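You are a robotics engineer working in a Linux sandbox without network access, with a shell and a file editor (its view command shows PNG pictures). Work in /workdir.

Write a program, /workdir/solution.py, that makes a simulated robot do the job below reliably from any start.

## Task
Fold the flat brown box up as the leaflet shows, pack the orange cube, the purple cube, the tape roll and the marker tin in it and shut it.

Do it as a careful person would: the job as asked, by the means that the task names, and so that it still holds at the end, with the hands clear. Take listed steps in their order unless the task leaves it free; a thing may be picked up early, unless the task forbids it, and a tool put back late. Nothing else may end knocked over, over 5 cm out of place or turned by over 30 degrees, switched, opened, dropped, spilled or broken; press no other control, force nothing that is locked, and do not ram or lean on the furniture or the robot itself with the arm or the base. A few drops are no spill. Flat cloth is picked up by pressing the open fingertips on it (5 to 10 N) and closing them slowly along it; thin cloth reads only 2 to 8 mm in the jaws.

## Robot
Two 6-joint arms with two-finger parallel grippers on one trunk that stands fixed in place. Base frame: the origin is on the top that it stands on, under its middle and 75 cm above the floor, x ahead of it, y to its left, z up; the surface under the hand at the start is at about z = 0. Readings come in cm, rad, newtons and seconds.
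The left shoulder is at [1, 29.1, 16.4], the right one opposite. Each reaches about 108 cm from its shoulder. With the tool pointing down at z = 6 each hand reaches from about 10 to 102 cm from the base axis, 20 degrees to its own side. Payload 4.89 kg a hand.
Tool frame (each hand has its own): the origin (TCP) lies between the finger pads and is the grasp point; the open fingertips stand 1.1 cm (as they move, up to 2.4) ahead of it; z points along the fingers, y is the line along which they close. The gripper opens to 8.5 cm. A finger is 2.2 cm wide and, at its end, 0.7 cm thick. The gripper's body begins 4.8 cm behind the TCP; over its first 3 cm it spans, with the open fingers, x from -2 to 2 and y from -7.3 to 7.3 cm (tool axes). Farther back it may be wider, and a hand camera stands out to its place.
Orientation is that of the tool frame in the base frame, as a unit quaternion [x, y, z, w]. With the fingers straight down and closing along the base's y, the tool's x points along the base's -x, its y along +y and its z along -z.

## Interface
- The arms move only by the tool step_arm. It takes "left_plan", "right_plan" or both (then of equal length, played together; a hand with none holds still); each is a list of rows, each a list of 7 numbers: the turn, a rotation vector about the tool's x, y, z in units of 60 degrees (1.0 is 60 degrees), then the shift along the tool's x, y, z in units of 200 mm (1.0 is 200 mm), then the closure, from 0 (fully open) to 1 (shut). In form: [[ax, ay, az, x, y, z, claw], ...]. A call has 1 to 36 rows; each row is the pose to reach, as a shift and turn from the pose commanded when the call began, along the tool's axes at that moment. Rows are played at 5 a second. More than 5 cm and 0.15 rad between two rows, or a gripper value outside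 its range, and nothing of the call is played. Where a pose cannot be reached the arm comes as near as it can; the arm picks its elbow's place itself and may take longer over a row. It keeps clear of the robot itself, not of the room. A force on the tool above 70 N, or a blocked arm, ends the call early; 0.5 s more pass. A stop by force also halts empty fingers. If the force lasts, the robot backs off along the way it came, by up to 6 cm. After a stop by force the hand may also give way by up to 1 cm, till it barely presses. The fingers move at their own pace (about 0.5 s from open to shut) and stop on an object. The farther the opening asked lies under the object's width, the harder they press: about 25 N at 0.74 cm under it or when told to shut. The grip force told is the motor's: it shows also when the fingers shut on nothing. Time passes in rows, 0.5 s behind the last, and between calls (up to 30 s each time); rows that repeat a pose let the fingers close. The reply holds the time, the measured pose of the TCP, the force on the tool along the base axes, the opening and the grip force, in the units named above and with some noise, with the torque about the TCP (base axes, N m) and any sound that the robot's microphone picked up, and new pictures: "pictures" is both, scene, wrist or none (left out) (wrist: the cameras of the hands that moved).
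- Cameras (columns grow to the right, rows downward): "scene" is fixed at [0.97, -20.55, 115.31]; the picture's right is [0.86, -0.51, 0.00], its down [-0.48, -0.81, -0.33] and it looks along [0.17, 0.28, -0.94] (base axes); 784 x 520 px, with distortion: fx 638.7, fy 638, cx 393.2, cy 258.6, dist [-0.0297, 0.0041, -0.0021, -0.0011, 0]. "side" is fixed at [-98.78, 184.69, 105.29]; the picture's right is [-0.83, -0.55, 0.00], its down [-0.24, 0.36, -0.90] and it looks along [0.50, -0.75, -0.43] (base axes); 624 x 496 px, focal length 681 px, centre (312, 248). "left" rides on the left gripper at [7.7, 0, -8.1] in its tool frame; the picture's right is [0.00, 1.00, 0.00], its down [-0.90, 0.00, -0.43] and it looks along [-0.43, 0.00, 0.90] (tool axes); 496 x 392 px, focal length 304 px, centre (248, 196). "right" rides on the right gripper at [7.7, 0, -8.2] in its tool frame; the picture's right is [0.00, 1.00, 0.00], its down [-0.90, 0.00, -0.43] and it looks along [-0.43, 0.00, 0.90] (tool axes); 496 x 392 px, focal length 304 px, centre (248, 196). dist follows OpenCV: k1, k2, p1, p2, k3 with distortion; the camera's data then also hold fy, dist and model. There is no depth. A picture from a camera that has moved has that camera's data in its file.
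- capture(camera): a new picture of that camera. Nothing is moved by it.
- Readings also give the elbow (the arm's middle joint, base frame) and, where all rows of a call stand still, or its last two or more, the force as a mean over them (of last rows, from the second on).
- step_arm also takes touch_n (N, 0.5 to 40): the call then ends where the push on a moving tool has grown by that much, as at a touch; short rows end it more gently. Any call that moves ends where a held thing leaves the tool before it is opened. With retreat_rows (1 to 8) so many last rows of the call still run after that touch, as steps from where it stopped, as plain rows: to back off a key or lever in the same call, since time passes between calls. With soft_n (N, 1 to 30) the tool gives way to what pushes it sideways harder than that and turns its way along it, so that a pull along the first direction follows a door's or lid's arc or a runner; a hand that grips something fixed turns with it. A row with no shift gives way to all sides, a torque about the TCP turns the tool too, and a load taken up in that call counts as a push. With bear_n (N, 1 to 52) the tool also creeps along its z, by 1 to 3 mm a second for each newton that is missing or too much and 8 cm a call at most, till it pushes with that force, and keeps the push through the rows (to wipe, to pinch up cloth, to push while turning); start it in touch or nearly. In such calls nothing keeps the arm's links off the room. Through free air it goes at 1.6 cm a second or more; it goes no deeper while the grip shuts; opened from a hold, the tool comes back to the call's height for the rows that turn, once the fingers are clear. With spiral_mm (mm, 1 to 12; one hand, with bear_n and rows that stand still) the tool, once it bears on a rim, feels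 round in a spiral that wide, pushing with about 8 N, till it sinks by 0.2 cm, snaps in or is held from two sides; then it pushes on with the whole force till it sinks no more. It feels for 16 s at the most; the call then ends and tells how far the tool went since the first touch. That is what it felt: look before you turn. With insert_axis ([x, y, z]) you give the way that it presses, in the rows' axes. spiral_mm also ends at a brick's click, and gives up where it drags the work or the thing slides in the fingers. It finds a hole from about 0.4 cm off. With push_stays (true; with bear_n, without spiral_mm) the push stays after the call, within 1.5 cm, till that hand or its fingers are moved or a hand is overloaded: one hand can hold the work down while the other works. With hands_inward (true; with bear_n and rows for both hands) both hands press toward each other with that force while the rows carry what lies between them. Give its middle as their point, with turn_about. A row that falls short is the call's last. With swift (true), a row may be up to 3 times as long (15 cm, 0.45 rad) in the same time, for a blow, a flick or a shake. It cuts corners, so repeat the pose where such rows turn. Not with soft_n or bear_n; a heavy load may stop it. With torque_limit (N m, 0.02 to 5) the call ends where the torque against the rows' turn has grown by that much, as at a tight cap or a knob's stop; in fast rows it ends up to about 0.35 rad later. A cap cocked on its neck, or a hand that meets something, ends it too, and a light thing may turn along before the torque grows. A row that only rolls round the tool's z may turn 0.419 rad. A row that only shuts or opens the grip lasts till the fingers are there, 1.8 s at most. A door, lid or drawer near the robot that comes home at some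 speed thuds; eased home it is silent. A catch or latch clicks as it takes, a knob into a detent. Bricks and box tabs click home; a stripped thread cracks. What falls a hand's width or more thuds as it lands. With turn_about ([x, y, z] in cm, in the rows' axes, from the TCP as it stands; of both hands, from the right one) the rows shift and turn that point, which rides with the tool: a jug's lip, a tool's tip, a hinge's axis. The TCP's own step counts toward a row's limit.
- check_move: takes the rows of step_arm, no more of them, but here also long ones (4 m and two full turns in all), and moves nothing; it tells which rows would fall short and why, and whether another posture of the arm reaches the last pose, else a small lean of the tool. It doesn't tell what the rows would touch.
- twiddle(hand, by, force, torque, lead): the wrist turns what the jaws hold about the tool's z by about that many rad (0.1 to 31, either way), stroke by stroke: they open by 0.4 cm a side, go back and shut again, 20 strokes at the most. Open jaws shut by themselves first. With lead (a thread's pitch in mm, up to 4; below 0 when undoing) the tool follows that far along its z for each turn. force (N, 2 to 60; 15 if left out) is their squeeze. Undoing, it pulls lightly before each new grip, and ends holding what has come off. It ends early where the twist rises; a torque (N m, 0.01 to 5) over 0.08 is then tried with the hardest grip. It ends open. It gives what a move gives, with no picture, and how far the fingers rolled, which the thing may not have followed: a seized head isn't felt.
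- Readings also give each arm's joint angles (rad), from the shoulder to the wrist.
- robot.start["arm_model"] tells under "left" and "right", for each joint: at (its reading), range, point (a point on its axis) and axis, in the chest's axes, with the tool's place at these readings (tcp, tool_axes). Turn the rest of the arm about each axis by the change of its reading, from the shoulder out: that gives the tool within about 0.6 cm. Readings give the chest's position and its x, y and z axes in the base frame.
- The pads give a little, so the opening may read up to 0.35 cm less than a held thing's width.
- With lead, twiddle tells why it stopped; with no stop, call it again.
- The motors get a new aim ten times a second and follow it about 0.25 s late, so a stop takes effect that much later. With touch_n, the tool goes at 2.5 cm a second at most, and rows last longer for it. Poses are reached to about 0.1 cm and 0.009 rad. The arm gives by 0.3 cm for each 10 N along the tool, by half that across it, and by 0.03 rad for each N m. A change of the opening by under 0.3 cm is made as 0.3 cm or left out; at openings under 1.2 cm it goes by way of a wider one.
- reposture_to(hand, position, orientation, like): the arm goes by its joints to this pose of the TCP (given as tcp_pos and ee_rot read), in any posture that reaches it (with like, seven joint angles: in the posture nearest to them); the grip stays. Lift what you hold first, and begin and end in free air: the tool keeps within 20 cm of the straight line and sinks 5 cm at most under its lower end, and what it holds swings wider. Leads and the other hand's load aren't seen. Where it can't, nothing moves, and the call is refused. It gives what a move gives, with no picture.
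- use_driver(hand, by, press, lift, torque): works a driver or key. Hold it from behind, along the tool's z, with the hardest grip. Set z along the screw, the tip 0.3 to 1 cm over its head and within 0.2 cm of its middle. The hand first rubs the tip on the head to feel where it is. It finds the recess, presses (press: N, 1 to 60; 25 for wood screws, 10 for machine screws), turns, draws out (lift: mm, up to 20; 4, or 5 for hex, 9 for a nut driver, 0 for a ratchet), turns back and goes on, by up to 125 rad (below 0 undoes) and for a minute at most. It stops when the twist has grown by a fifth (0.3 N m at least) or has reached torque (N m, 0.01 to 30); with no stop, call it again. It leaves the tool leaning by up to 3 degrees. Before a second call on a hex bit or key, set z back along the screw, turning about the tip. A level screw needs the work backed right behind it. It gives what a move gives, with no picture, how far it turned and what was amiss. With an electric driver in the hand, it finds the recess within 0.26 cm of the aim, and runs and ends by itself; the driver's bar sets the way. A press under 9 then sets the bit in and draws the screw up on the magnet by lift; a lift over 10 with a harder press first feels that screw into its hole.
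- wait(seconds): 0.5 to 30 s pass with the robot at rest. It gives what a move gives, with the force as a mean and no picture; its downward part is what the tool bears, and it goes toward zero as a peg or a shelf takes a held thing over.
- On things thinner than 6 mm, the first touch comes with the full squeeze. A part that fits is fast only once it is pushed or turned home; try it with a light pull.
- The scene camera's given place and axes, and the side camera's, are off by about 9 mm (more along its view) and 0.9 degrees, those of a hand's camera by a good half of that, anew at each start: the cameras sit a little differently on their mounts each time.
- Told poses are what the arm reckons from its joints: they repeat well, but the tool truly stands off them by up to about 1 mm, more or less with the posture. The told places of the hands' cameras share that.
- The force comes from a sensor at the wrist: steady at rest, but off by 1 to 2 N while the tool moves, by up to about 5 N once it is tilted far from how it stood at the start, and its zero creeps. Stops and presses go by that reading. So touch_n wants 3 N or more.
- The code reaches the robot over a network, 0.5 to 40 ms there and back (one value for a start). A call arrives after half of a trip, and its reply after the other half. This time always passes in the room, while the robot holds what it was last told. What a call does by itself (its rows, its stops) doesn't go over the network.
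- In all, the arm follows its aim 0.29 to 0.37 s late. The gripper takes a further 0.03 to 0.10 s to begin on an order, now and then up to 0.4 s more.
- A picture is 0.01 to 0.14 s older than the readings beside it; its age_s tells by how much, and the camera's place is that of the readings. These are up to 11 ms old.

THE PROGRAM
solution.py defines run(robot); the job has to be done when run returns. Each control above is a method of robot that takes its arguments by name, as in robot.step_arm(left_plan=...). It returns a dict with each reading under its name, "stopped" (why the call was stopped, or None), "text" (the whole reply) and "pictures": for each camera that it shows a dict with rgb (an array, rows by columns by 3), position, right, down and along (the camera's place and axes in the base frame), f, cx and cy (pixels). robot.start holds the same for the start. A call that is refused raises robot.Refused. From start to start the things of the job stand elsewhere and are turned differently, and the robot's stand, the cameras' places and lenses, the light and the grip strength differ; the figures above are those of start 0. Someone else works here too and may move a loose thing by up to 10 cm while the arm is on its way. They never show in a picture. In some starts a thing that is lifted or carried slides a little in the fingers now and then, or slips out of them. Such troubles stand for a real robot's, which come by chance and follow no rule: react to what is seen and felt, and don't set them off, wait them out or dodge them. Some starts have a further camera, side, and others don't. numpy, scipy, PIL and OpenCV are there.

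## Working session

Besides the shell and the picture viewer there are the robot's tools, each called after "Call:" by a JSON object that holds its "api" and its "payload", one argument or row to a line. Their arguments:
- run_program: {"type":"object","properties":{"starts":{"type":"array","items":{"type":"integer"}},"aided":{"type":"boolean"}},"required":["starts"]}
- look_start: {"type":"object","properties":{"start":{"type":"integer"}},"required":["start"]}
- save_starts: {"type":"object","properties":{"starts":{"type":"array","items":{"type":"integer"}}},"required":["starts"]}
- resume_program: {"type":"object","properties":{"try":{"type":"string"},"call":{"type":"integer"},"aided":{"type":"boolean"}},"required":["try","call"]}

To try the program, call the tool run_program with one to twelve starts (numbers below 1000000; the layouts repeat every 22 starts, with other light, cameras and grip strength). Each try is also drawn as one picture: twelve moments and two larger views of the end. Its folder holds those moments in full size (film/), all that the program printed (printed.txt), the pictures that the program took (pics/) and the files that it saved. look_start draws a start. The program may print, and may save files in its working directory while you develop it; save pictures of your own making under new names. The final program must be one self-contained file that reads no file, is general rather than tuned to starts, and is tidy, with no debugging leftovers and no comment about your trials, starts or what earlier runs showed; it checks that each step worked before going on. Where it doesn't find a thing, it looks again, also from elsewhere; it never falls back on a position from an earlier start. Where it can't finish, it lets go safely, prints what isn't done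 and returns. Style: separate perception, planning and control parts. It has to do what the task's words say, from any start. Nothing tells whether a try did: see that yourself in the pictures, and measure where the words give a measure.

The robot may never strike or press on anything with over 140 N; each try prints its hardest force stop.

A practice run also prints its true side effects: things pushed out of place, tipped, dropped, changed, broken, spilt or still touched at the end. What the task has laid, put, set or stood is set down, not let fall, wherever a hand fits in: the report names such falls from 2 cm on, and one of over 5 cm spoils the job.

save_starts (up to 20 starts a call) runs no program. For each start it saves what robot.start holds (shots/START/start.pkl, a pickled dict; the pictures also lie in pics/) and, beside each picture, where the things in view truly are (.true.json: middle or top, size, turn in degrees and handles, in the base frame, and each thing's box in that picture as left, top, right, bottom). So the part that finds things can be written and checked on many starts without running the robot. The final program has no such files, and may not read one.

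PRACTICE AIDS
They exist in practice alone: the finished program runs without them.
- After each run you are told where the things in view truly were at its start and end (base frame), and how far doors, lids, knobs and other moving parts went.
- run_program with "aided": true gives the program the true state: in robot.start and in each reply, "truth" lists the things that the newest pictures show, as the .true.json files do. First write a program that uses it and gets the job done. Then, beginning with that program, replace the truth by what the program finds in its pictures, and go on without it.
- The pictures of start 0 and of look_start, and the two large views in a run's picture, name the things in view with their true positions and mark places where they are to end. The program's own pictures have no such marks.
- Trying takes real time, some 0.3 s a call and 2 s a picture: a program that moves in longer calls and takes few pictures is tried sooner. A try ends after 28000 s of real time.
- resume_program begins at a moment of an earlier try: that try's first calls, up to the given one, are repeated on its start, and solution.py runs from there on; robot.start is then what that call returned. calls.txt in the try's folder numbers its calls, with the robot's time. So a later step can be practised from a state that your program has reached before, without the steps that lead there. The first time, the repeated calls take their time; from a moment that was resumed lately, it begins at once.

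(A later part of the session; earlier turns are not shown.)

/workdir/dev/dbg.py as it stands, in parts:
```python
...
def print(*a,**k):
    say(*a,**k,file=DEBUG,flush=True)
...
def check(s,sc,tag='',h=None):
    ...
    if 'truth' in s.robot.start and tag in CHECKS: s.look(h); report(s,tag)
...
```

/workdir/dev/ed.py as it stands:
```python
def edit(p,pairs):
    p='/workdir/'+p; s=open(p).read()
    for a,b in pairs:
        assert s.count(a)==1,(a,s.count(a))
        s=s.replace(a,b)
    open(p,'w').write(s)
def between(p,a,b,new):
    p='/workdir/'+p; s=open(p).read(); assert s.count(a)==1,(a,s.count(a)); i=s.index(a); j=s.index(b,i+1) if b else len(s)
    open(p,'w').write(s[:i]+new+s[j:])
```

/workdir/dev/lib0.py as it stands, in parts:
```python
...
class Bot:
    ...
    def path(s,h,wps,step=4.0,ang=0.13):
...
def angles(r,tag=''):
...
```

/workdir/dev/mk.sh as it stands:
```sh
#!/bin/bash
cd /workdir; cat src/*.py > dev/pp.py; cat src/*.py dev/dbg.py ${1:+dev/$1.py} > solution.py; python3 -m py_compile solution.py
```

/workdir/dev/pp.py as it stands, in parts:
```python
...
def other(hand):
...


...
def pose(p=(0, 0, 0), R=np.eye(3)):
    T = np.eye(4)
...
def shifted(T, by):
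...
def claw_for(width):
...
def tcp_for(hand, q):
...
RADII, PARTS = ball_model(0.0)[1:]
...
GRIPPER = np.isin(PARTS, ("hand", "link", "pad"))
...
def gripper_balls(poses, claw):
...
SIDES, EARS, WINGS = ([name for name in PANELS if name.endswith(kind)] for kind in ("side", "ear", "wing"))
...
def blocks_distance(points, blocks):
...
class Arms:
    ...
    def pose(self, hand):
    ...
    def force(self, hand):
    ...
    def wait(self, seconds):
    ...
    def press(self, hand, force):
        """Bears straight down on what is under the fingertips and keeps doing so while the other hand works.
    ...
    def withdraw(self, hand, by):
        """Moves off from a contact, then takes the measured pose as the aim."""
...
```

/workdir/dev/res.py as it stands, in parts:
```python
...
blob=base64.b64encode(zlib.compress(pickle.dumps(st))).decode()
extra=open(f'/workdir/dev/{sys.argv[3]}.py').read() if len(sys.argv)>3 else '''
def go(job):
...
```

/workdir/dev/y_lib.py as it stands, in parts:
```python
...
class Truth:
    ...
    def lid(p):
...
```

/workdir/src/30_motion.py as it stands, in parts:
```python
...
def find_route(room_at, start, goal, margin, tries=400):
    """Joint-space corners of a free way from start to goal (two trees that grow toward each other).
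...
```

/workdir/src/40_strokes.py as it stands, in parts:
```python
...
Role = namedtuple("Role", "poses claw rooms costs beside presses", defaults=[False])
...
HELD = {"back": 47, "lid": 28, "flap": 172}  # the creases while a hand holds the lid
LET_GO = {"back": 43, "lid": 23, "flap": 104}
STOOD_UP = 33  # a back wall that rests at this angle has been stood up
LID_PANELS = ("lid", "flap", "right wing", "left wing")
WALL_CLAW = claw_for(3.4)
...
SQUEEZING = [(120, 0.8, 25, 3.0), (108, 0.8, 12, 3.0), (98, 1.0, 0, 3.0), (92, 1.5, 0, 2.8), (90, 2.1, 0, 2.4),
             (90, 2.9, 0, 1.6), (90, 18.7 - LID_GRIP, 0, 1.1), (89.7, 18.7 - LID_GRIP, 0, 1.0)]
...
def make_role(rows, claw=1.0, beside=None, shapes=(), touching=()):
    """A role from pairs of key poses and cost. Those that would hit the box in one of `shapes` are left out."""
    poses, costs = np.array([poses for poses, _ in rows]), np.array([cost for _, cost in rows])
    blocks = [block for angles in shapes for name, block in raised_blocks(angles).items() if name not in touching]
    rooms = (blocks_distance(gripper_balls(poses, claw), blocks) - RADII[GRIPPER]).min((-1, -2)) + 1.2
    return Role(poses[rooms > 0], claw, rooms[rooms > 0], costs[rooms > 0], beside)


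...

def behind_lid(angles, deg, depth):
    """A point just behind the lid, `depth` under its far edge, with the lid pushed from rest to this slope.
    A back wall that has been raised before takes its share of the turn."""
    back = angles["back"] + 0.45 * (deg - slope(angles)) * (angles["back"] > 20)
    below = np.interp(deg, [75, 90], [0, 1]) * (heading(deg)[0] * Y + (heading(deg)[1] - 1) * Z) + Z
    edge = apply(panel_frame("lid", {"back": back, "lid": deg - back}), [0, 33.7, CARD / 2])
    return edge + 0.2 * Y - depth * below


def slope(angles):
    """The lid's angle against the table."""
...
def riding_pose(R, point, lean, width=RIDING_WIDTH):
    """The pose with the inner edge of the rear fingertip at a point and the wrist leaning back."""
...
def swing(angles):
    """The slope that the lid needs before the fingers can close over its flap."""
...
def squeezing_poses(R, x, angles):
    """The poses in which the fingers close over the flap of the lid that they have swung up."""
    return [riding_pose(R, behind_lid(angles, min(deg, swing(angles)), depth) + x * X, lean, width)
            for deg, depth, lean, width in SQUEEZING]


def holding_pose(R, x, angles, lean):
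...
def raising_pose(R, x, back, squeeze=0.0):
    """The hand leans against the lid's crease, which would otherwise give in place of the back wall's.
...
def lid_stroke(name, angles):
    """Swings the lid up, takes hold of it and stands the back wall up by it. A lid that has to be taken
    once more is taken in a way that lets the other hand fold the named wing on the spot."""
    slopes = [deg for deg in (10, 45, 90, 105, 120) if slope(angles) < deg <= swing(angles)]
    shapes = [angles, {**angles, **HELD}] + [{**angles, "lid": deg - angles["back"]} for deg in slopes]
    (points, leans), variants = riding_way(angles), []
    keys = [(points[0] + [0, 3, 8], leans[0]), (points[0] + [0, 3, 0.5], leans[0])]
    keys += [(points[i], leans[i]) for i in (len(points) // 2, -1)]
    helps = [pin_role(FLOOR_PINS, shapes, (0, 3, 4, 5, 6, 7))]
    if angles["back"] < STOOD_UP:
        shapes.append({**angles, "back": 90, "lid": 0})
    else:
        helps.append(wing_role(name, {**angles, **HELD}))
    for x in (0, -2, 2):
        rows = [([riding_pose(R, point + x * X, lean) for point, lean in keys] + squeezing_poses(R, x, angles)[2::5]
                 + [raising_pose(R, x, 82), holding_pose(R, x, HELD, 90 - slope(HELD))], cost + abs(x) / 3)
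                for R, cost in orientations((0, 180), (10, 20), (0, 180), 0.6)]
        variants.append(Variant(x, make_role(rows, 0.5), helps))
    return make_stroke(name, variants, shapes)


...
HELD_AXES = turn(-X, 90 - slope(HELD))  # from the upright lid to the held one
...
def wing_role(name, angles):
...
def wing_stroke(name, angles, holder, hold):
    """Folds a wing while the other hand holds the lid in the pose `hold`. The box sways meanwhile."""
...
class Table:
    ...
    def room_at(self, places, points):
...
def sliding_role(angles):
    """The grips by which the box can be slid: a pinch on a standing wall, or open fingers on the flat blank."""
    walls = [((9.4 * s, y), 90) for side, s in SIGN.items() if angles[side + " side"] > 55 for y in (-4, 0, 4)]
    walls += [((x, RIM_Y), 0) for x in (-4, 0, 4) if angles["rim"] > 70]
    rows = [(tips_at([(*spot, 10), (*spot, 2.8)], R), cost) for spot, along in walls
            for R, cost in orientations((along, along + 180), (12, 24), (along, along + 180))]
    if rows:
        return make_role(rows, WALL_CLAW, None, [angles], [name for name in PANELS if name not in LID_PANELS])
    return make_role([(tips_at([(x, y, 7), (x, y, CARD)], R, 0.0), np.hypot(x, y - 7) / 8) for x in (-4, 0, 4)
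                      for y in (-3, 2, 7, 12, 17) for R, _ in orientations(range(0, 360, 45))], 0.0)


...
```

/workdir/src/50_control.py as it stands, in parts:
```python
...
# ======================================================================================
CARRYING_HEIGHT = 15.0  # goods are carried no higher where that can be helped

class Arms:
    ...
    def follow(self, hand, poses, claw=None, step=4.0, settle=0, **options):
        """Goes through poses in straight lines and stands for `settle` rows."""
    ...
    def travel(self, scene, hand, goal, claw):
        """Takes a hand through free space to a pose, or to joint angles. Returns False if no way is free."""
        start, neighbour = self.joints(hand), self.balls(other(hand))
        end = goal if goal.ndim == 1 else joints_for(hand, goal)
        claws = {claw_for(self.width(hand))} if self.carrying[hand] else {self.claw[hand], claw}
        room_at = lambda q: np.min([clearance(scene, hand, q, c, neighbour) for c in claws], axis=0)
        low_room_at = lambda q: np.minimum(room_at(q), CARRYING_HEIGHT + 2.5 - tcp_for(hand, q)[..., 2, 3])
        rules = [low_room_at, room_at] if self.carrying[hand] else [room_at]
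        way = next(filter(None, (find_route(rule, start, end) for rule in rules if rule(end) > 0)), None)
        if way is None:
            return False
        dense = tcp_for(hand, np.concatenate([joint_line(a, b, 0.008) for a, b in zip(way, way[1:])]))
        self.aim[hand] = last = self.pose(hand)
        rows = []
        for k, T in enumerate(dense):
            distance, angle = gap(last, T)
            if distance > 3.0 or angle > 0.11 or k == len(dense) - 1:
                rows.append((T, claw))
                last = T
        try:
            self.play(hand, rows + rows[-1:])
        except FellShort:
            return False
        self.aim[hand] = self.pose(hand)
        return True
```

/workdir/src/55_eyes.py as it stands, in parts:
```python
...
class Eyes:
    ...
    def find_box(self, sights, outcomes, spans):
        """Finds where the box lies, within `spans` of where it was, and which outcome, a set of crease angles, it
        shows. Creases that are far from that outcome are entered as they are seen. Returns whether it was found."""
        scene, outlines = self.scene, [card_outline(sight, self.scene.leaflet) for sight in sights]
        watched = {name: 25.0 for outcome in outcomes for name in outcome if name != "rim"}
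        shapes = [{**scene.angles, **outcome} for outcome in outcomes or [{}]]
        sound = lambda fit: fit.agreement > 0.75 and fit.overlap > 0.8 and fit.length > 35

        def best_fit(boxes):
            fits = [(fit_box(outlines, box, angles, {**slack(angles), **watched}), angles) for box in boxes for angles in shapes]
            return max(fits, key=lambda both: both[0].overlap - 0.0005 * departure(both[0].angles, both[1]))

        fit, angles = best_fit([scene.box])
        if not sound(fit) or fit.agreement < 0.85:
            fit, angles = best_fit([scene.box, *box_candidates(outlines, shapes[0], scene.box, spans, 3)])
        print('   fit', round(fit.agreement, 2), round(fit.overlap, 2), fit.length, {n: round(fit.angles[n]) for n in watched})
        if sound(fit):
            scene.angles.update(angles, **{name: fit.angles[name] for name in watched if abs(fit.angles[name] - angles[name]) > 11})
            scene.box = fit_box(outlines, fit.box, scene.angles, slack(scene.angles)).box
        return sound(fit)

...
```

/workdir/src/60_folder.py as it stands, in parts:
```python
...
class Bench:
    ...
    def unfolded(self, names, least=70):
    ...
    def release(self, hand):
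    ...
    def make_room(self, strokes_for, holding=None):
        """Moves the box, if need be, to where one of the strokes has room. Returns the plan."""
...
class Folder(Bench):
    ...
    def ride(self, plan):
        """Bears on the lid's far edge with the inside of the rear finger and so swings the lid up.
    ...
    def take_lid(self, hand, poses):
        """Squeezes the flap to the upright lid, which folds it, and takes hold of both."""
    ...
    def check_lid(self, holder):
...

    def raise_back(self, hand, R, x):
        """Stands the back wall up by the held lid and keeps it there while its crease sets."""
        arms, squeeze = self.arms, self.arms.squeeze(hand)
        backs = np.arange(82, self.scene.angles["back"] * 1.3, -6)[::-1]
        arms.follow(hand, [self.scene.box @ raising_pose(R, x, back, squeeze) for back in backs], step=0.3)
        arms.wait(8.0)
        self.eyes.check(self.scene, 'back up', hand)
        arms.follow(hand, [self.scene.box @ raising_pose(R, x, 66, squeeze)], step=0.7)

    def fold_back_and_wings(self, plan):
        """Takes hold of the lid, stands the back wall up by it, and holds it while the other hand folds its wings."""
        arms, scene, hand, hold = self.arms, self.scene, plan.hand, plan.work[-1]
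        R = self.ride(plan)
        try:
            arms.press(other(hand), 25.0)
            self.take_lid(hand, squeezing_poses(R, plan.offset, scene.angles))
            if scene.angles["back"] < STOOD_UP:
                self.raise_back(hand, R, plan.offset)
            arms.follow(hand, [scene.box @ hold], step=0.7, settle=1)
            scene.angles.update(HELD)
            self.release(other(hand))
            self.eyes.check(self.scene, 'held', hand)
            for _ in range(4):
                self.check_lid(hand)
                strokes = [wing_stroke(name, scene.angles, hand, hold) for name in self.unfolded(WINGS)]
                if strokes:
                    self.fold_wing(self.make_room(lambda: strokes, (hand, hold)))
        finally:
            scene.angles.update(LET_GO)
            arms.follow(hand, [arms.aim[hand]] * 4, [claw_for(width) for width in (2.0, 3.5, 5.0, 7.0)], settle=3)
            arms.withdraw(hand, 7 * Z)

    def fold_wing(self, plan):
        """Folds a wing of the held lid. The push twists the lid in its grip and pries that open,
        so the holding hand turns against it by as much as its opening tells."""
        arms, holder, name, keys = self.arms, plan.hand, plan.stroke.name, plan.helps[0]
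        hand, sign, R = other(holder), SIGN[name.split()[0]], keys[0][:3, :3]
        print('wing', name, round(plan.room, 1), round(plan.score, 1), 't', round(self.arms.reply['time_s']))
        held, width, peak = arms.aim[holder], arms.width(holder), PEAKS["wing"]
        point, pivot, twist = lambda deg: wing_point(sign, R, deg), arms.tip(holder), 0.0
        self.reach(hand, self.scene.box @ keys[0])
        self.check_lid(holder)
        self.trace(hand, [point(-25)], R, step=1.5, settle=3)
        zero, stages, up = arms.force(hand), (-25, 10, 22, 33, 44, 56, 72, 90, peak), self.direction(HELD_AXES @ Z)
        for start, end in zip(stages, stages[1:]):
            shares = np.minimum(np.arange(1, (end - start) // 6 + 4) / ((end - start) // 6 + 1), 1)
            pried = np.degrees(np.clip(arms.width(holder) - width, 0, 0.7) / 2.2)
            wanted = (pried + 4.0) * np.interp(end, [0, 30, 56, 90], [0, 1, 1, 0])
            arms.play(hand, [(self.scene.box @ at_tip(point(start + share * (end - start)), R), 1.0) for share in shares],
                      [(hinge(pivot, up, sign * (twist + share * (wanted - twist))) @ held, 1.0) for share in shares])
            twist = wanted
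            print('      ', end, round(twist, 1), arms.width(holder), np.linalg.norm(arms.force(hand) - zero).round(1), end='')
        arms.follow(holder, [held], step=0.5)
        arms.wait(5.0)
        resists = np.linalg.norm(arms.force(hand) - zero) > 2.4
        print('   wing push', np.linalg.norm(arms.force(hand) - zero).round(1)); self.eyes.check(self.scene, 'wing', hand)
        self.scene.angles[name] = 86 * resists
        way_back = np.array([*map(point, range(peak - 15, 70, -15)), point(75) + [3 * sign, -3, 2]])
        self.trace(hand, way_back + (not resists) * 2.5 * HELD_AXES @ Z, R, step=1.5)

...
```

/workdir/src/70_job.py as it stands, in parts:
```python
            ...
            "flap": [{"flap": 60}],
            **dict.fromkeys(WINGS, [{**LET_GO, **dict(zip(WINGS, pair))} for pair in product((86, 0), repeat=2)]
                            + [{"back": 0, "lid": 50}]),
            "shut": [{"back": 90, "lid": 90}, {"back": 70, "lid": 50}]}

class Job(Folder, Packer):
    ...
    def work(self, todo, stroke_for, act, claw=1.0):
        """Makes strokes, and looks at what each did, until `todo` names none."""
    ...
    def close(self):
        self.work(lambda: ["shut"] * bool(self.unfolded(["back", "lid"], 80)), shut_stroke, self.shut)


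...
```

```bash
cd /workdir; cat > dev/tmp.py <<'E'
import sys; sys.path.insert(0,'/workdir/dev')
from ed import *
edit('src/50_control.py',[
("""        low_room_at = lambda q: np.minimum(room_at(q), CARRYING_HEIGHT + 2.5 - tcp_for(hand, q)[..., 2, 3])
        rules = [low_room_at, room_at] if self.carrying[hand] else [room_at]
        way = next(filter(None, (find_route(rule, start, end) for rule in rules if rule(end) > 0)), None)
""","""        low_room_at = lambda q: np.minimum(room_at(q), CEILING - tcp_for(hand, q)[..., 2, 3])
        rules = [(low_room_at, 2.0)] * self.carrying[hand] + [(room_at, 2.3), (room_at, 1.2)]
        way = next(filter(None, (find_route(rule, start, end, margin) for rule, margin in rules if rule(end) > 0)), None)
"""),
("CARRYING_HEIGHT = 15.0  # goods are carried no higher where that can be helped","CEILING = 17.0  # goods are carried under this height where that can be done")])
edit('src/40_strokes.py',[
("""    rooms = (blocks_distance(gripper_balls(poses, claw), blocks) - RADII[GRIPPER]).min((-1, -2)) + 1.2
    return Role(poses[rooms > 0], claw, rooms[rooms > 0], costs[rooms > 0], beside)
""","""    gaps = (blocks_distance(gripper_balls(poses, claw), blocks) - RADII[GRIPPER]).min(-1)
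    rooms = gaps.min(-1) + 1.2
    free = (rooms > 0) & (gaps[:, 0] > 0.3)
    return Role(poses[free], claw, rooms[free], costs[free], beside)
"""),
("""R), cost) for spot, along in walls""","""R), cost + 0.8 * (along == 0)) for spot, along in walls"""),
('''    """The poses in which the fingers close over the flap of the lid that they have swung up."""
    return [riding_pose(R, behind_lid(angles, min(deg, swing(angles)), depth) + x * X, lean, width)
            for deg, depth, lean, width in SQUEEZING]
''','''    """The poses in which the fingers close over the flap of the lid that they have swung up.
    They slide down over it only once they have pushed the back wall flat on the table."""
    return [riding_pose(R, behind_lid(angles if lean else {"back": 0, "lid": 0}, min(deg, swing(angles)), depth) + x * X,
                        lean, width) for deg, depth, lean, width in SQUEEZING]
'''),
("""    if angles["back"] < STOOD_UP:
        shapes.append({**angles, "back": 90, "lid": 0})
    else:
        helps.append(wing_role(name, {**angles, **HELD}))
""","""    if angles["back"] > 10:
        helps.append(wing_role(name, {**angles, **HELD}))
"""),
("""    shapes = [angles, {**angles, **HELD}] + [{**angles, "lid": deg - angles["back"]} for deg in slopes]
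""","""    shapes = [angles, {**angles, **HELD}] + [{**angles, "back": back, "lid": 90 - back} for back in (0, 90)]
    shapes += [{**angles, "lid": deg - angles["back"]} for deg in slopes]
"""),
("slopes = [deg for deg in (10, 45, 90, 105, 120)","slopes = [deg for deg in (10, 45, 105, 120)"),
("""STOOD_UP = 33  # a back wall that rests at this angle has been stood up
""",""),
("""(angles["back"] > 20)""","""(angles["back"] > 10)"""),
])
edit('src/60_folder.py',[
("""            if scene.angles["back"] < STOOD_UP:
                self.raise_back(hand, R, plan.offset)
""","""            self.raise_back(hand, R, plan.offset)
"""),
("""        backs = np.arange(82, self.scene.angles["back"] * 1.3, -6)[::-1]
        arms.follow(hand, [self.scene.box @ raising_pose(R, x, back, squeeze) for back in backs], step=0.3)
""","""        arms.follow(hand, [self.scene.box @ raising_pose(R, x, back, squeeze) for back in range(4, 83, 6)], step=0.3)
""")])
edit('src/55_eyes.py',[
("""            scene.angles.update(angles, **{name: fit.angles[name] for name in watched if abs(fit.angles[name] - angles[name]) > 11})
""","""            as_seen = [name for name in watched if name in ("back", "lid") or abs(fit.angles[name] - angles[name]) > 11]
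            scene.angles.update(angles, **{name: fit.angles[name] for name in as_seen})
"""),
("Creases that are far from that outcome are entered as they are seen. Returns whether it was found.","The lid, and creases that are far from that outcome, are entered as they are seen.\n        Returns whether the box was found.")])
edit('src/70_job.py',[("""lambda: ["shut"] * bool(self.unfolded(["back", "lid"], 80))""","""lambda: ["shut"] * bool(self.unfolded(["back"], 75) or slope(self.scene.angles) < 172)""")])
E
python3 dev/tmp.py; grep -h "fit .*'back'" runs/081_start0/printed.txt runs/081_start13/printed.txt runs/081_start6/printed.txt runs/081_start3/printed.txt| cut -c1-130;  python3 dev/res.py 083_start9 13 xr2 2>&1 | tail -1; printf 'def go(job):\n    job.fold_lid(); say("done")\n' > dev/xl.py; python3 dev/res.py 083_start9 13 xl; bash dev/mk.sh state; sed -n 1,3p runs/083_start9/calls.txt; wc -l runs/083_start9/calls.txt
```

```text
   fit 0.18 0.77 97.5 {'back': -10, 'lid': 44, 'flap': 104, 'right wing': 101, 'left wing': 88}
   fit 0.12 0.56 204.0 {'back': 15, 'lid': 56, 'flap': 104, 'right wing': 98, 'left wing': 79}
   fit 0.41 0.51 152.0 {'back': 9, 'lid': 51, 'flap': 104, 'right wing': 82, 'left wing': 102}
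   fit 0.82 0.94 154.5 {'back': 36, 'lid': 41, 'flap': 104, 'right wing': 45, 'left wing': 86}
   fit 1.0 0.98 120.5 {'back': 44, 'lid': 3, 'flap': 110, 'right wing': 86, 'left wing': 82}
   fit 0.99 0.97 90.0 {'back': 87, 'lid': 90}
   fit 1.0 0.97 126.5 {'back': 44, 'lid': 13, 'flap': 105, 'right wing': 84, 'left wing': 2}
   fit 0.97 0.97 118.5 {'back': 42, 'lid': 15, 'flap': 103, 'right wing': 86, 'left wing': 18}
   fit 1.0 0.99 100.0 {'back': 31, 'lid': 21, 'flap': 107, 'right wing': 81, 'left wing': 56}
   fit 1.0 0.99 133.0 {'back': 30, 'lid': 15, 'flap': 107, 'right wing': 84, 'left wing': 85}
   fit 1.0 0.97 83.0 {'back': 89, 'lid': 90}
   fit 0.48 0.68 108.5 {'back': 70, 'lid': 27, 'flap': 104, 'right wing': -3, 'left wing': 85}
   fit 0.15 0.63 228.5 {'back': -6, 'lid': -25, 'flap': 55, 'right wing': -22, 'left wing': -18}
   fit 0.34 0.87 195.0 {'back': -6, 'lid': 23, 'flap': 103, 'right wing': 97, 'left wing': 61}
   fit 0.33 0.86 194.5 {'back': -4, 'lid': 21, 'flap': 103, 'right wing': 97, 'left wing': 61}
   fit 0.76 0.79 81.0 {'back': 82, 'lid': 10, 'flap': 103, 'right wing': -10, 'left wing': -6}
   fit 0.24 0.48 141.5 {'back': 54, 'lid': 24, 'flap': 101, 'right wing': 88, 'left wing': 0}
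   fit 1.0 0.98 248.0 {'back': 41, 'lid': 23, 'flap': 106, 'right wing': 83, 'left wing': 83}
FileNotFoundError: [Errno 2] No such file or directory: '/workdir/dev/xr2.py'
resume at call 408 confirm_box
1 1.8 s step_arm
2 3.0 s step_arm
3 8.5 s step_arm
567 runs/083_start9/calls.txt
```

Call:
{"api": "resume_program", "payload": {
  "try": "083_start9",
  "call": 408,
  "aided": true
}}

```text
start 9: the program ran to its end; ended at 1263 s after 101 calls; force stops 0; side effects: none; picture: runs/084_start9/film.png
truly, at the start (base frame, cm): flat brown box middle [10.7, 21.8, 0.2], turned -11.0 degrees; orange cube middle [-0.6, -24.9, 2.1], turned 85.0 degrees; flat brown box inside top [10.7, 22.0, 0.3], turned -11.0 degrees; purple cube middle [1.3, -15.7, 2.1], turned 73.0 degrees; tape roll middle [9.7, -27.0, 1.4], turned 78.0 degrees; marker tin middle [11.6, -17.8, 1.9], turned 78.0 degrees; mailer box lid middle [74.0, 0.3, 7.5], turned to -0.0 degrees (shut 0.0, open 125.0); tracker power switch middle [44.5, -60.0, 5.1], turned to -7.0 degrees (shut -7.0, open 7.0); large mailer box middle [77.2, 0.2, 4.1], turned -91.0 degrees; log key middle [44.5, -65.0, 4.8], slid to -0.0 (shut 0.0, open 0.5); flat box leaflet middle [40.9, 11.4, 13.3], turned -97.0 degrees; calibration key middle [44.5, -70.0, 4.8], slid to -0.0 (shut 0.0, open 0.5); blue marker box middle [66.5, -52.0, 3.4], turned -102.0 degrees; record key middle [44.5, -75.0, 4.8], slid to -0.0 (shut 0.0, open 0.5); test lamp switch middle [41.7, -46.1, 3.0], turned to 7.0 degrees (shut -7.0, open 7.0); violet test lamp middle [43.6, -43.6, 4.2], turned 142.0 degrees
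truly, at the end (base frame, cm): flat brown box middle [8.0, 19.0, 0.2], turned -100.0 degrees; orange cube middle [-0.6, -24.9, 2.1], turned 85.0 degrees; flat brown box inside top [8.1, 19.0, 0.3], turned -100.0 degrees; purple cube middle [1.3, -15.7, 2.1], turned 73.0 degrees; tape roll middle [9.7, -27.0, 1.4], turned 78.0 degrees; marker tin middle [11.6, -17.8, 1.9], turned 78.0 degrees; flat brown box wall top middle [-1.5, 20.8, 5.2], turned to 87.6 degrees (shut 90.0, open 0.0); flat brown box inner wall middle [-1.1, 20.7, 2.7], turned to 91.6 degrees (shut 90.0, open 0.0); flat brown box front wall middle [-1.8, 20.8, 2.7], turned to 89.4 degrees (shut 90.0, open 0.0); flat brown box right front ear middle [-2.6, 14.4, 2.7], turned to 89.6 degrees (shut 90.0, open 0.0); flat brown box right side middle [6.3, 9.8, 2.7], turned to 89.8 degrees (shut 90.0, open 0.0); flat brown box left side middle [9.7, 28.3, 2.7], turned to 89.1 degrees (shut 90.0, open 0.0); flat brown box right back ear middle [16.4, 10.8, 2.7], turned to 85.4 degrees (shut 90.0, open 0.0); flat brown box left back ear middle [18.9, 23.8, 2.7], turned to 83.3 degrees (shut 90.0, open 0.0); flat brown box back wall middle [19.9, 16.8, 1.4], turned to 29.9 degrees (shut 90.0, open 0.0); flat brown box lid middle [29.8, 15.0, 7.6], turned to 2.1 degrees (shut 90.0, open 0.0)
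truly, parts that move: mailer box lid turns from 0 (shut) to 125 (open) degrees: -0 at the start, -0 to -0 on the way, -0 at the end; tracker power switch turns from -7 (shut) to 7 (open) degrees: -7 at the start, -7 to -7 on the way, -7 at the end; log key slides from 0 (shut) to 5 (open) mm: -0 at the start, -0 to -0 on the way, -0 at the end; calibration key slides from 0 (shut) to 5 (open) mm: -0 at the start, -0 to -0 on the way, -0 at the end; record key slides from 0 (shut) to 5 (open) mm: -0 at the start, -0 to -0 on the way, -0 at the end; test lamp switch turns from -7 (shut) to 7 (open) degrees: 7 at the start, 7 to 7 on the way, 7 at the end; flat brown box wall top turns from 90 (shut) to 0 (open) degrees: 90.3 at the start, 87.6 to 90.3 on the way, 87.6 at the end; flat brown box lid flap turns from 90 (shut) to 0 (open) degrees: 59.6 at the start, 59.5 to 172 on the way, 104 at the end
RETRY the lid is not between the fingers
done
real 318.2743299007416
```

```bash
cd /workdir; cut -c1-260 runs/084_start9/debug.txt
```

```text
plan left wing right 1.8 1.2 off 0 z [-0.2 -0.3 -1. ] t 1043
   confirm 1.0 0.99 75.0 0.06 0.3
      T confirm_box LBE=85.3 Lside=89.1 RBE=86.3 Rside=90.0 Rwing=86.6 back=41.1 err=(-0.0, 0.1, 0, 0) flap=104.1 front=89.4 inner=91.3 lid=19.8 rim=87.9
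   press [-3.8 10.8 39.7] [-1.4  4.1 39.9] [0.   0.01 0.  ]
   pin [ 5.  -4.   0.3] [ 0.  0. -1.] [-1.4  4.1 39.9]
   bears False [ 0.   -0.6  -0.15]
   on [-0.  17.7 19.6] F [-0.6  0.8  1.8] w 6.39 call 422
      T on LFE=89.6 err=(-0.0, 0.1, 0, 0) lid=23.2
   ridden [ 0.   9.5 23.5] F [-0.9  1.1  2.4] w 6.39 call 424
      T ridden back=56.4 err=(-0.0, 0.1, 0, 0) lid=35.3
   press [-0.3  1.  27.1] [-0.1  1.2 27. ] [0. 0. 0.]
STOP stopped in row 3 (right hand): the held thing left the tool; the commanded pose is now the measured one [ 1.07 -0.22  2.7   2.49  1.57  0.11] [ 1.02  0.21  1.79  2.15  1.51 -0.38]
   grip 0.87 35.6
   back up [-0.1  9.7 20.1] F [-0.9  7.5 -5.7] w 1.13 call 439
      T back up RBE=90.1 back=90.5 err=(-0.1, 0.3, 0, 8) flap=172.0 lid=-14.7
   held [ 0.  17.1 18.4] F [-0.9 -0.1  1.1] w 0.87 call 443
      T held RBE=86.6 err=(-0.1, -0.7, 0, 7) lid=19.7
wing left wing 2.3 1.7 t 1110
       10 1.3 1.03 8.4       22 6.0 1.13 8.2       33 10.8 0.87 4.5       44 4.0 0.85 5.5       56 4.0 0.85 7.6       72 2.1 0.85 9.3       90 0.0 0.85 6.3       155 0.0 0.85 6.4   wing push 5.3
   wing [-6.9 14.8 18.5] F [-5.9 -1.8  0.8] w 0.0 call 457
      T wing Lwing=143.4 back=52.9 err=(-1.6, -1.4, -1, 6) lid=16.2
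   view right 0.84 0
   fit 1.0 0.97 86.0 {'back': 41, 'lid': 14, 'flap': 104, 'right wing': 86, 'left wing': 0}
     = find_box True call 463 log 7 ([13.0, 17.1], -98)
      T find_box Lwing=84.1 back=38.4 err=(-0.1, 0.1, 0, 0) flap=104.0 lid=4.6
  move to [ 8. 19.] -100.0 for left wing 1.8
   confirm 0.99 0.99 40.0 0.1 0.1
      T confirm_box RFE=89.6 err=(-0.1, -0.0, 0, 0)
   view left 0.76 0
   fit 0.92 0.96 89.5 {}
     = find_box True call 475 log 9 ([8.1, 19.0], -100)
      T find_box err=(-0.0, 0.1, 0, 0)
plan left wing right 1.8 1.2 off 0 z [-0.2 -0.2 -1. ] t 1200
   confirm 0.8 0.98 93.5 0.04 0.2
      T confirm_box err=(-0.0, 0.1, 0, 0)
   press [-6.5 10.9 38.8] [-3.4  4.3 39.8] [-0.01  0.02  0.  ]
   pin [ 0.  -5.5  0.4] [-0.1 -0.1 -1. ] [-3.4  4.3 39.8]
   bears False [-0.   -0.6  -0.15]
   on [ 0.  21.  17.4] F [-0.1  0.8  1.1] w 6.39 call 488
      T on err=(-0.0, 0.1, 0, 0) lid=2.6
   ridden [ 0.   9.3 23.7] F [-1.3  0.2  2.8] w 6.39 call 490
      T ridden LBE=83.4 back=29.9 err=(-0.0, 0.1, 0, 0)
   press [ 1.2  0.3 25.4] [-1.3  0.7 25.6] [0.   0.   0.01]
   grip 0.0 32.8
RETRY the lid is not between the fingers
   view right 0.78 0
   fit 1.0 0.96 81.5 {'back': 28, 'lid': 3, 'flap': 104, 'right wing': 85, 'left wing': 78}
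     = find_box True call 509 log 14 ([8.2, 19.2], -101)
      T find_box err=(-0.2, 0.1, -1, 0)
real 318.2743299007416
```

```bash
cd /workdir; cat > dev/tmp.py <<'E'
import sys; sys.path.insert(0,'/workdir/dev')
from ed import *
edit('src/40_strokes.py',[
('''    """The poses in which the fingers close over the flap of the lid that they have swung up.
    They slide down over it only once they have pushed the back wall flat on the table."""
    return [riding_pose(R, behind_lid(angles if lean else {"back": 0, "lid": 0}, min(deg, swing(angles)), depth) + x * X,
                        lean, width) for deg, depth, lean, width in SQUEEZING]
''','''    """The poses in which the fingers close over the flap of the lid that they have swung up."""
    return [riding_pose(R, behind_lid(angles, min(deg, swing(angles)), depth) + x * X, lean, width)
            for deg, depth, lean, width in SQUEEZING]
'''),
("""    if angles["back"] > 10:
""","""    if stands_up(angles):
"""),
("""(angles["back"] > 10)""","""stands_up(angles)"""),
("""def behind_lid(""","""def stands_up(angles):
    return angles["back"] > 10


def behind_lid("""),
("""squeezing_poses(R, x, angles)[2::5]
                 + [raising_pose(R, x, 82),""","""[squeezing_poses(R, x, angles)[2]]
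                 + [raising_pose(R, x, 0), raising_pose(R, x, 82),"""),
])
between('src/60_folder.py','    def raise_back(self, hand, R, x):','    def fold_wing(self, plan):','''    def grip_height(self, hand, R, x):
        """How far above its usual place the hand holds the lid. A lid that a raised back wall bears gives way
        as the fingers slide down it, so it is pushed on until the wall lies on the table."""
        if not stands_up(self.scene.angles):
            return 0.0
        usual = self.scene.box @ raising_pose(R, x, 0)
        self.arms.follow(hand, [shifted(usual, -0.5 * Z)], step=0.2, touch_n=12.0)
        print('   height', (self.arms.pose(hand) - usual)[:3, 3], self.arms.force(hand))
        return (self.arms.pose(hand) - usual)[2, 3] + 0.1

    def raise_back(self, hand, R, x, higher):
        """Stands the back wall up by the held lid and keeps it there while its crease sets."""
        arms, squeeze = self.arms, self.arms.squeeze(hand)
        poses = shifted([self.scene.box @ raising_pose(R, x, back, squeeze) for back in range(4, 83, 6)], higher * Z)
        arms.follow(hand, poses, step=0.3)
        arms.wait(8.0)
        self.eyes.check(self.scene, 'back up', hand)
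        arms.follow(hand, poses[-4:-3], step=0.7)

    def fold_back_and_wings(self, plan):
        """Takes hold of the lid, stands the back wall up by it, and holds it while the other hand folds its wings."""
        arms, scene, hand = self.arms, self.scene, plan.hand
        R = self.ride(plan)
        try:
            arms.press(other(hand), 25.0)
            self.take_lid(hand, squeezing_poses(R, plan.offset, scene.angles))
            higher = self.grip_height(hand, R, plan.offset)
            self.raise_back(hand, R, plan.offset, higher)
            hold = shifted(plan.work[-1], higher * HELD_AXES @ Z)
            arms.follow(hand, [scene.box @ hold], step=0.7, settle=1)
            scene.angles.update(HELD)
            self.release(other(hand))
            self.eyes.check(self.scene, 'held', hand)
            for _ in range(4):
                self.check_lid(hand)
                strokes = [wing_stroke(name, scene.angles, hand, hold) for name in self.unfolded(WINGS)]
                if strokes:
                    self.fold_wing(self.make_room(lambda: strokes, (hand, hold)))
        finally:
            scene.angles.update(LET_GO)
            arms.follow(hand, [arms.aim[hand]] * 4, [claw_for(width) for width in (2.0, 3.5, 5.0, 7.0)], settle=3)
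            arms.withdraw(hand, 7 * Z)

''')
edit('src/70_job.py',[("""            **dict.fromkeys(WINGS, [{**LET_GO, **dict(zip(WINGS, pair))} for pair in product((86, 0), repeat=2)]
                            + [{"back": 0, "lid": 50}]),
""","""            **{name: [LET_GO, {"back": 0, "lid": 50}] for name in WINGS},
""")])
E
python3 dev/tmp.py; python3 dev/res.py 083_start9 13 xl; bash dev/mk.sh state
```

```text
resume at call 408 confirm_box
```

Call:
{"api": "resume_program", "payload": {
  "try": "083_start9",
  "call": 408,
  "aided": true
}}

```text
start 9: the program ran to its end; ended at 1163 s after 57 calls; force stops 0; side effects: none; picture: runs/085_start9/film.png
truly, at the start (base frame, cm): flat brown box middle [10.7, 21.8, 0.2], turned -11.0 degrees; orange cube middle [-0.6, -24.9, 2.1], turned 85.0 degrees; flat brown box inside top [10.7, 22.0, 0.3], turned -11.0 degrees; purple cube middle [1.3, -15.7, 2.1], turned 73.0 degrees; tape roll middle [9.7, -27.0, 1.4], turned 78.0 degrees; marker tin middle [11.6, -17.8, 1.9], turned 78.0 degrees; mailer box lid middle [74.0, 0.3, 7.5], turned to -0.0 degrees (shut 0.0, open 125.0); tracker power switch middle [44.5, -60.0, 5.1], turned to -7.0 degrees (shut -7.0, open 7.0); large mailer box middle [77.2, 0.2, 4.1], turned -91.0 degrees; log key middle [44.5, -65.0, 4.8], slid to -0.0 (shut 0.0, open 0.5); flat box leaflet middle [40.9, 11.4, 13.3], turned -97.0 degrees; calibration key middle [44.5, -70.0, 4.8], slid to -0.0 (shut 0.0, open 0.5); blue marker box middle [66.5, -52.0, 3.4], turned -102.0 degrees; record key middle [44.5, -75.0, 4.8], slid to -0.0 (shut 0.0, open 0.5); test lamp switch middle [41.7, -46.1, 3.0], turned to 7.0 degrees (shut -7.0, open 7.0); violet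 test lamp middle [43.6, -43.6, 4.2], turned 142.0 degrees
truly, at the end (base frame, cm): flat brown box middle [10.9, 17.8, 0.2], turned -99.0 degrees; orange cube middle [-0.6, -24.9, 2.1], turned 85.0 degrees; flat brown box inside top [11.1, 17.8, 0.3], turned -99.0 degrees; purple cube middle [1.3, -15.7, 2.1], turned 73.0 degrees; tape roll middle [9.7, -27.0, 1.4], turned 78.0 degrees; flat brown box lid flap middle [28.7, 14.9, 21.4], turned to 104.3 degrees (shut 90.0, open 0.0); flat brown box right lid wing middle [24.3, 6.4, 13.4], turned to 86.5 degrees (shut 90.0, open 0.0); flat brown box lid middle [27.5, 15.1, 12.4], turned to 26.8 degrees (shut 90.0, open 0.0); flat brown box left lid wing middle [27.3, 24.3, 13.4], turned to 87.2 degrees (shut 90.0, open 0.0); flat brown box right back ear middle [19.4, 9.7, 2.7], turned to 86.3 degrees (shut 90.0, open 0.0); flat brown box right side middle [9.4, 8.5, 2.7], turned to 89.8 degrees (shut 90.0, open 0.0); flat brown box back wall middle [22.5, 15.9, 1.9], turned to 42.9 degrees (shut 90.0, open 0.0); flat box leaflet middle [40.9, 11.4, 13.3], turned -97.0 degrees; flat brown box wall top middle [1.4, 19.4, 5.2], turned to 87.7 degrees (shut 90.0, open 0.0); flat brown box left back ear middle [21.6, 22.8, 2.7], turned to 85.5 degrees (shut 90.0, open 0.0); flat brown box inner wall middle [1.8, 19.3, 2.7], turned to 91.5 degrees (shut 90.0, open 0.0)
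truly, parts that move: mailer box lid turns from 0 (shut) to 125 (open) degrees: -0 at the start, -0 to -0 on the way, -0 at the end; tracker power switch turns from -7 (shut) to 7 (open) degrees: -7 at the start, -7 to -7 on the way, -7 at the end; log key slides from 0 (shut) to 5 (open) mm: -0 at the start, -0 to -0 on the way, -0 at the end; calibration key slides from 0 (shut) to 5 (open) mm: -0 at the start, -0 to -0 on the way, -0 at the end; record key slides from 0 (shut) to 5 (open) mm: -0 at the start, -0 to -0 on the way, -0 at the end; test lamp switch turns from -7 (shut) to 7 (open) degrees: 7 at the start, 7 to 7 on the way, 7 at the end; flat brown box wall top turns from 90 (shut) to 0 (open) degrees: 87.9 at the start, 87.7 to 87.9 on the way, 87.7 at the end; flat brown box lid flap turns from 90 (shut) to 0 (open) degrees: 104.1 at the start, 104 to 172 on the way, 104.3 at the end
done
real 171.22626423835754
```

```bash
cd /workdir; cut -c1-260 runs/085_start9/debug.txt
```

```text
plan left wing right 1.8 1.2 off 0 z [-0.2 -0.3 -1. ] t 1043
   confirm 1.0 0.99 74.5 0.03 0.2
      T confirm_box LBE=85.3 Lside=89.1 RBE=86.3 Rside=90.0 Rwing=86.6 back=41.1 err=(-0.0, 0.1, 0, 0) flap=104.1 front=89.4 inner=91.3 lid=19.8 rim=87.9
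   press [-4.1 10.2 39. ] [-1.4  4.  39.4] [0.   0.01 0.  ]
   pin [ 5.1 -4.   0.3] [ 0.  0. -1.] [-1.4  4.  39.4]
   bears False [-0.   -0.6  -0.15]
   on [ 0.1 17.7 19.7] F [-0.8  0.7  2.2] w 6.39 call 422
      T on back=42.9 err=(-0.0, 0.1, 0, 0) lid=23.3
   ridden [-0.   9.5 23.6] F [-1.1  0.9  2.3] w 6.39 call 424
      T ridden back=56.5 err=(-0.1, 0.0, 0, 0) lid=35.1
   press [ 0.2  0.2 23.3] [ 0.1  0.6 26.2] [0. 0. 0.]
   grip 0.55 39.6
   height [-1.    0.15  2.1 ] [ 1.  -1.5  3.6]
   back up [ 0.   9.4 22.2] F [0.6 4.5 2.4] w 0.71 call 439
      T back up RBE=90.0 back=90.5 err=(-0.0, 0.1, 0, 0) flap=169.3 lid=0.3
   held [ 0.  17.5 20.2] F [-0.9 -0.6  2.5] w 0.55 call 443
      T held RBE=86.4 back=43.5 err=(-0.1, -0.1, 0, 0) flap=172.0 lid=32.9
wing left wing 2.1 1.8 t 1113
       10 1.3 0.55 2.3       22 2.9 0.55 5.4       33 4.0 0.6 7.7       44 5.3 0.6 7.7       56 5.3 0.55 8.8       72 2.1 0.55 9.0       90 0.0 0.55 7.2       155 0.0 0.55 6.5   wing push 6.3
   wing [-7.1 14.5 18.6] F [-7.1 -3.6  0.3] w 0.0 call 457
      T wing Lwing=148.2 err=(-0.5, 0.2, -1, 0)
   view left 0.23 2
   fit 1.0 0.96 114.0 {'back': 43, 'lid': 28, 'flap': 101}
     = find_box True call 465 log 7 ([11.0, 17.8], -99)
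      T find_box Lwing=87.2 err=(-0.0, 0.1, 0, 0) flap=104.3 lid=26.8
real 171.22626423835754
```

```bash
cd /workdir && bash dev/mk.sh && wc -l src/*.py solution.py && cat dev/mk.sh && cat dev/dbg.py
```

```text
    19 src/00_head.py
   355 src/10_geometry.py
   277 src/20_perception.py
    98 src/30_motion.py
   589 src/40_strokes.py
   154 src/50_control.py
   103 src/55_eyes.py
   516 src/60_folder.py
   117 src/70_job.py
  2284 solution.py
  4512 total
#!/bin/bash
cd /workdir; cat src/*.py > dev/pp.py; cat src/*.py dev/dbg.py ${1:+dev/$1.py} > solution.py; python3 -m py_compile solution.py


# ---- development harness ----
import pickle,time
np.set_printoptions(precision=2,suppress=True,linewidth=200)
say=print; DEBUG=open('debug.txt','w')
def print(*a,**k):
    say(*a,**k,file=DEBUG,flush=True)
    if a and isinstance(a[0],str) and re.match('RETRY|Stopped|The box|real|   KEY.*lean',a[0]+' '+' '.join(map(str,a[1:3]))): say(*[str(x)[:150] for x in a],**k)
NAMES={'front wall':'front','wall top':'rim','inner wall':'inner','back wall':'back','lid flap':'flap','right lid wing':'right wing','left lid wing':'left wing'}
def short(n): return n.replace('right ','R').replace('left ','L').replace('front ear','FE').replace('back ear','BE')
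class Spy:
    def __init__(s,robot): s.r=robot; s.start=robot.start; s.Refused=robot.Refused; s.last=None; s.n=0; s.keys=set(robot.start)
    def __getattr__(s,name):
        def call(**k):
            r=getattr(s.r,name)(**k); s.n+=1; s.last=r
            if 'left_tcp_pos' in r: CALLS.append((s.n,name,{a:b for a,b in k.items() if 'plan' not in a},{a:b for a,b in r.items() if a not in('pictures','text','truth','arm_model')}))
            for key in r:
                if key not in s.keys and not re.search('taken|stops so far|mean force|still pressing|joints allow|truth|stopped|picture',key): print('   KEY',s.n,key,r[key])
            for line in r['text'].split('\n'):
                if re.search('click|thud|sound|heard|crack',line): print('   SOUND',s.n,line[:200])
            return r
        return call
LOG=[]; LAST={}; CALLS=[]
def report(eyes,tag):
    seen={}; sc=eyes.scene
    for t in eyes.robot.last.get('truth') or []:
        n=t['name']
        if n=='flat brown box' and sc.box is not None:
            d=np.linalg.inv(planar(*t['centre'][:2],t['yaw']))@sc.box; seen['err']=(round(float(d[0,3]),1),round(float(d[1,3]),1),round(float(yaw_of(d))),t['tilt'])
        elif n.startswith('flat brown') and 'now' in t: seen[short(NAMES.get(n[15:],n[15:]))]=t['now']
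    ch={k:v for k,v in seen.items() if type(v)==tuple or abs(v-LAST.get(k,0))>1.5}; LAST.update(ch)
    if ch: print('      T',tag,' '.join(f'{k}={v}' for k,v in sorted(ch.items())))
def spied(name):
    f=getattr(Eyes,name)
    def g(s,*a,**k):
        out=f(s,*a,**k); sc=s.scene
        if name=='look':
            p=dict(s.robot.last['pictures'][a[0]]); p['rgb']=cv2.imencode('.jpg',p['rgb'],[cv2.IMWRITE_JPEG_QUALITY,97,cv2.IMWRITE_JPEG_SAMPLING_FACTOR,cv2.IMWRITE_JPEG_SAMPLING_FACTOR_444])[1]
            import sys; LOG.append(dict(tag=sys._getframe(1).f_code.co_name,call=s.robot.n,hand=a[0],pic=p,truth=s.robot.last.get('truth'),box=sc.box,angles=dict(sc.angles),leaflet=sc.leaflet,tray=sc.tray,goods=dict(sc.goods),packed=dict(sc.packed),mounts=dict(s.mounts),neutral=dict(s.neutral),clutter=sc.clutter.distances<0,carrying=dict(s.arms.carrying),reply={k:v for k,v in s.arms.reply.items() if k not in('pictures','text','truth','arm_model')},claw=dict(s.arms.claw)))
        else:
            if name!='confirm_box' or not out: print('     =',name,out,'call',s.robot.n,'log',len(LOG)-1,sc.box is not None and (sc.box[:2,3].round(1).tolist(),round(yaw_of(sc.box))))
            report(s,name)
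        return out
    setattr(Eyes,name,g)
for _n in ('look','find_box','confirm_box','find_furniture'): spied(_n)
def check(s,sc,tag='',h=None):
    box=sc.box; print('  ',tag,apply(np.linalg.inv(box),s.arms.tip(h)).round(1),'F',(box[:3,:3].T@s.arms.force(h)).round(1),'w',s.arms.width(h),'call',s.robot.n)
    if 'truth' in s.robot.start and tag in CHECKS: s.look(h); report(s,tag)
CHECKS=('ratchet','ridden','back up','held','wing','shut','on')
Eyes.check=check
_run=run
def run(robot):
    t0=time.time()
    try: _run(Spy(robot))
    finally: pickle.dump(LOG,open('log.pkl','wb')); pickle.dump(CALLS,open('calls.pkl','wb')); print('real',time.time()-t0)
```

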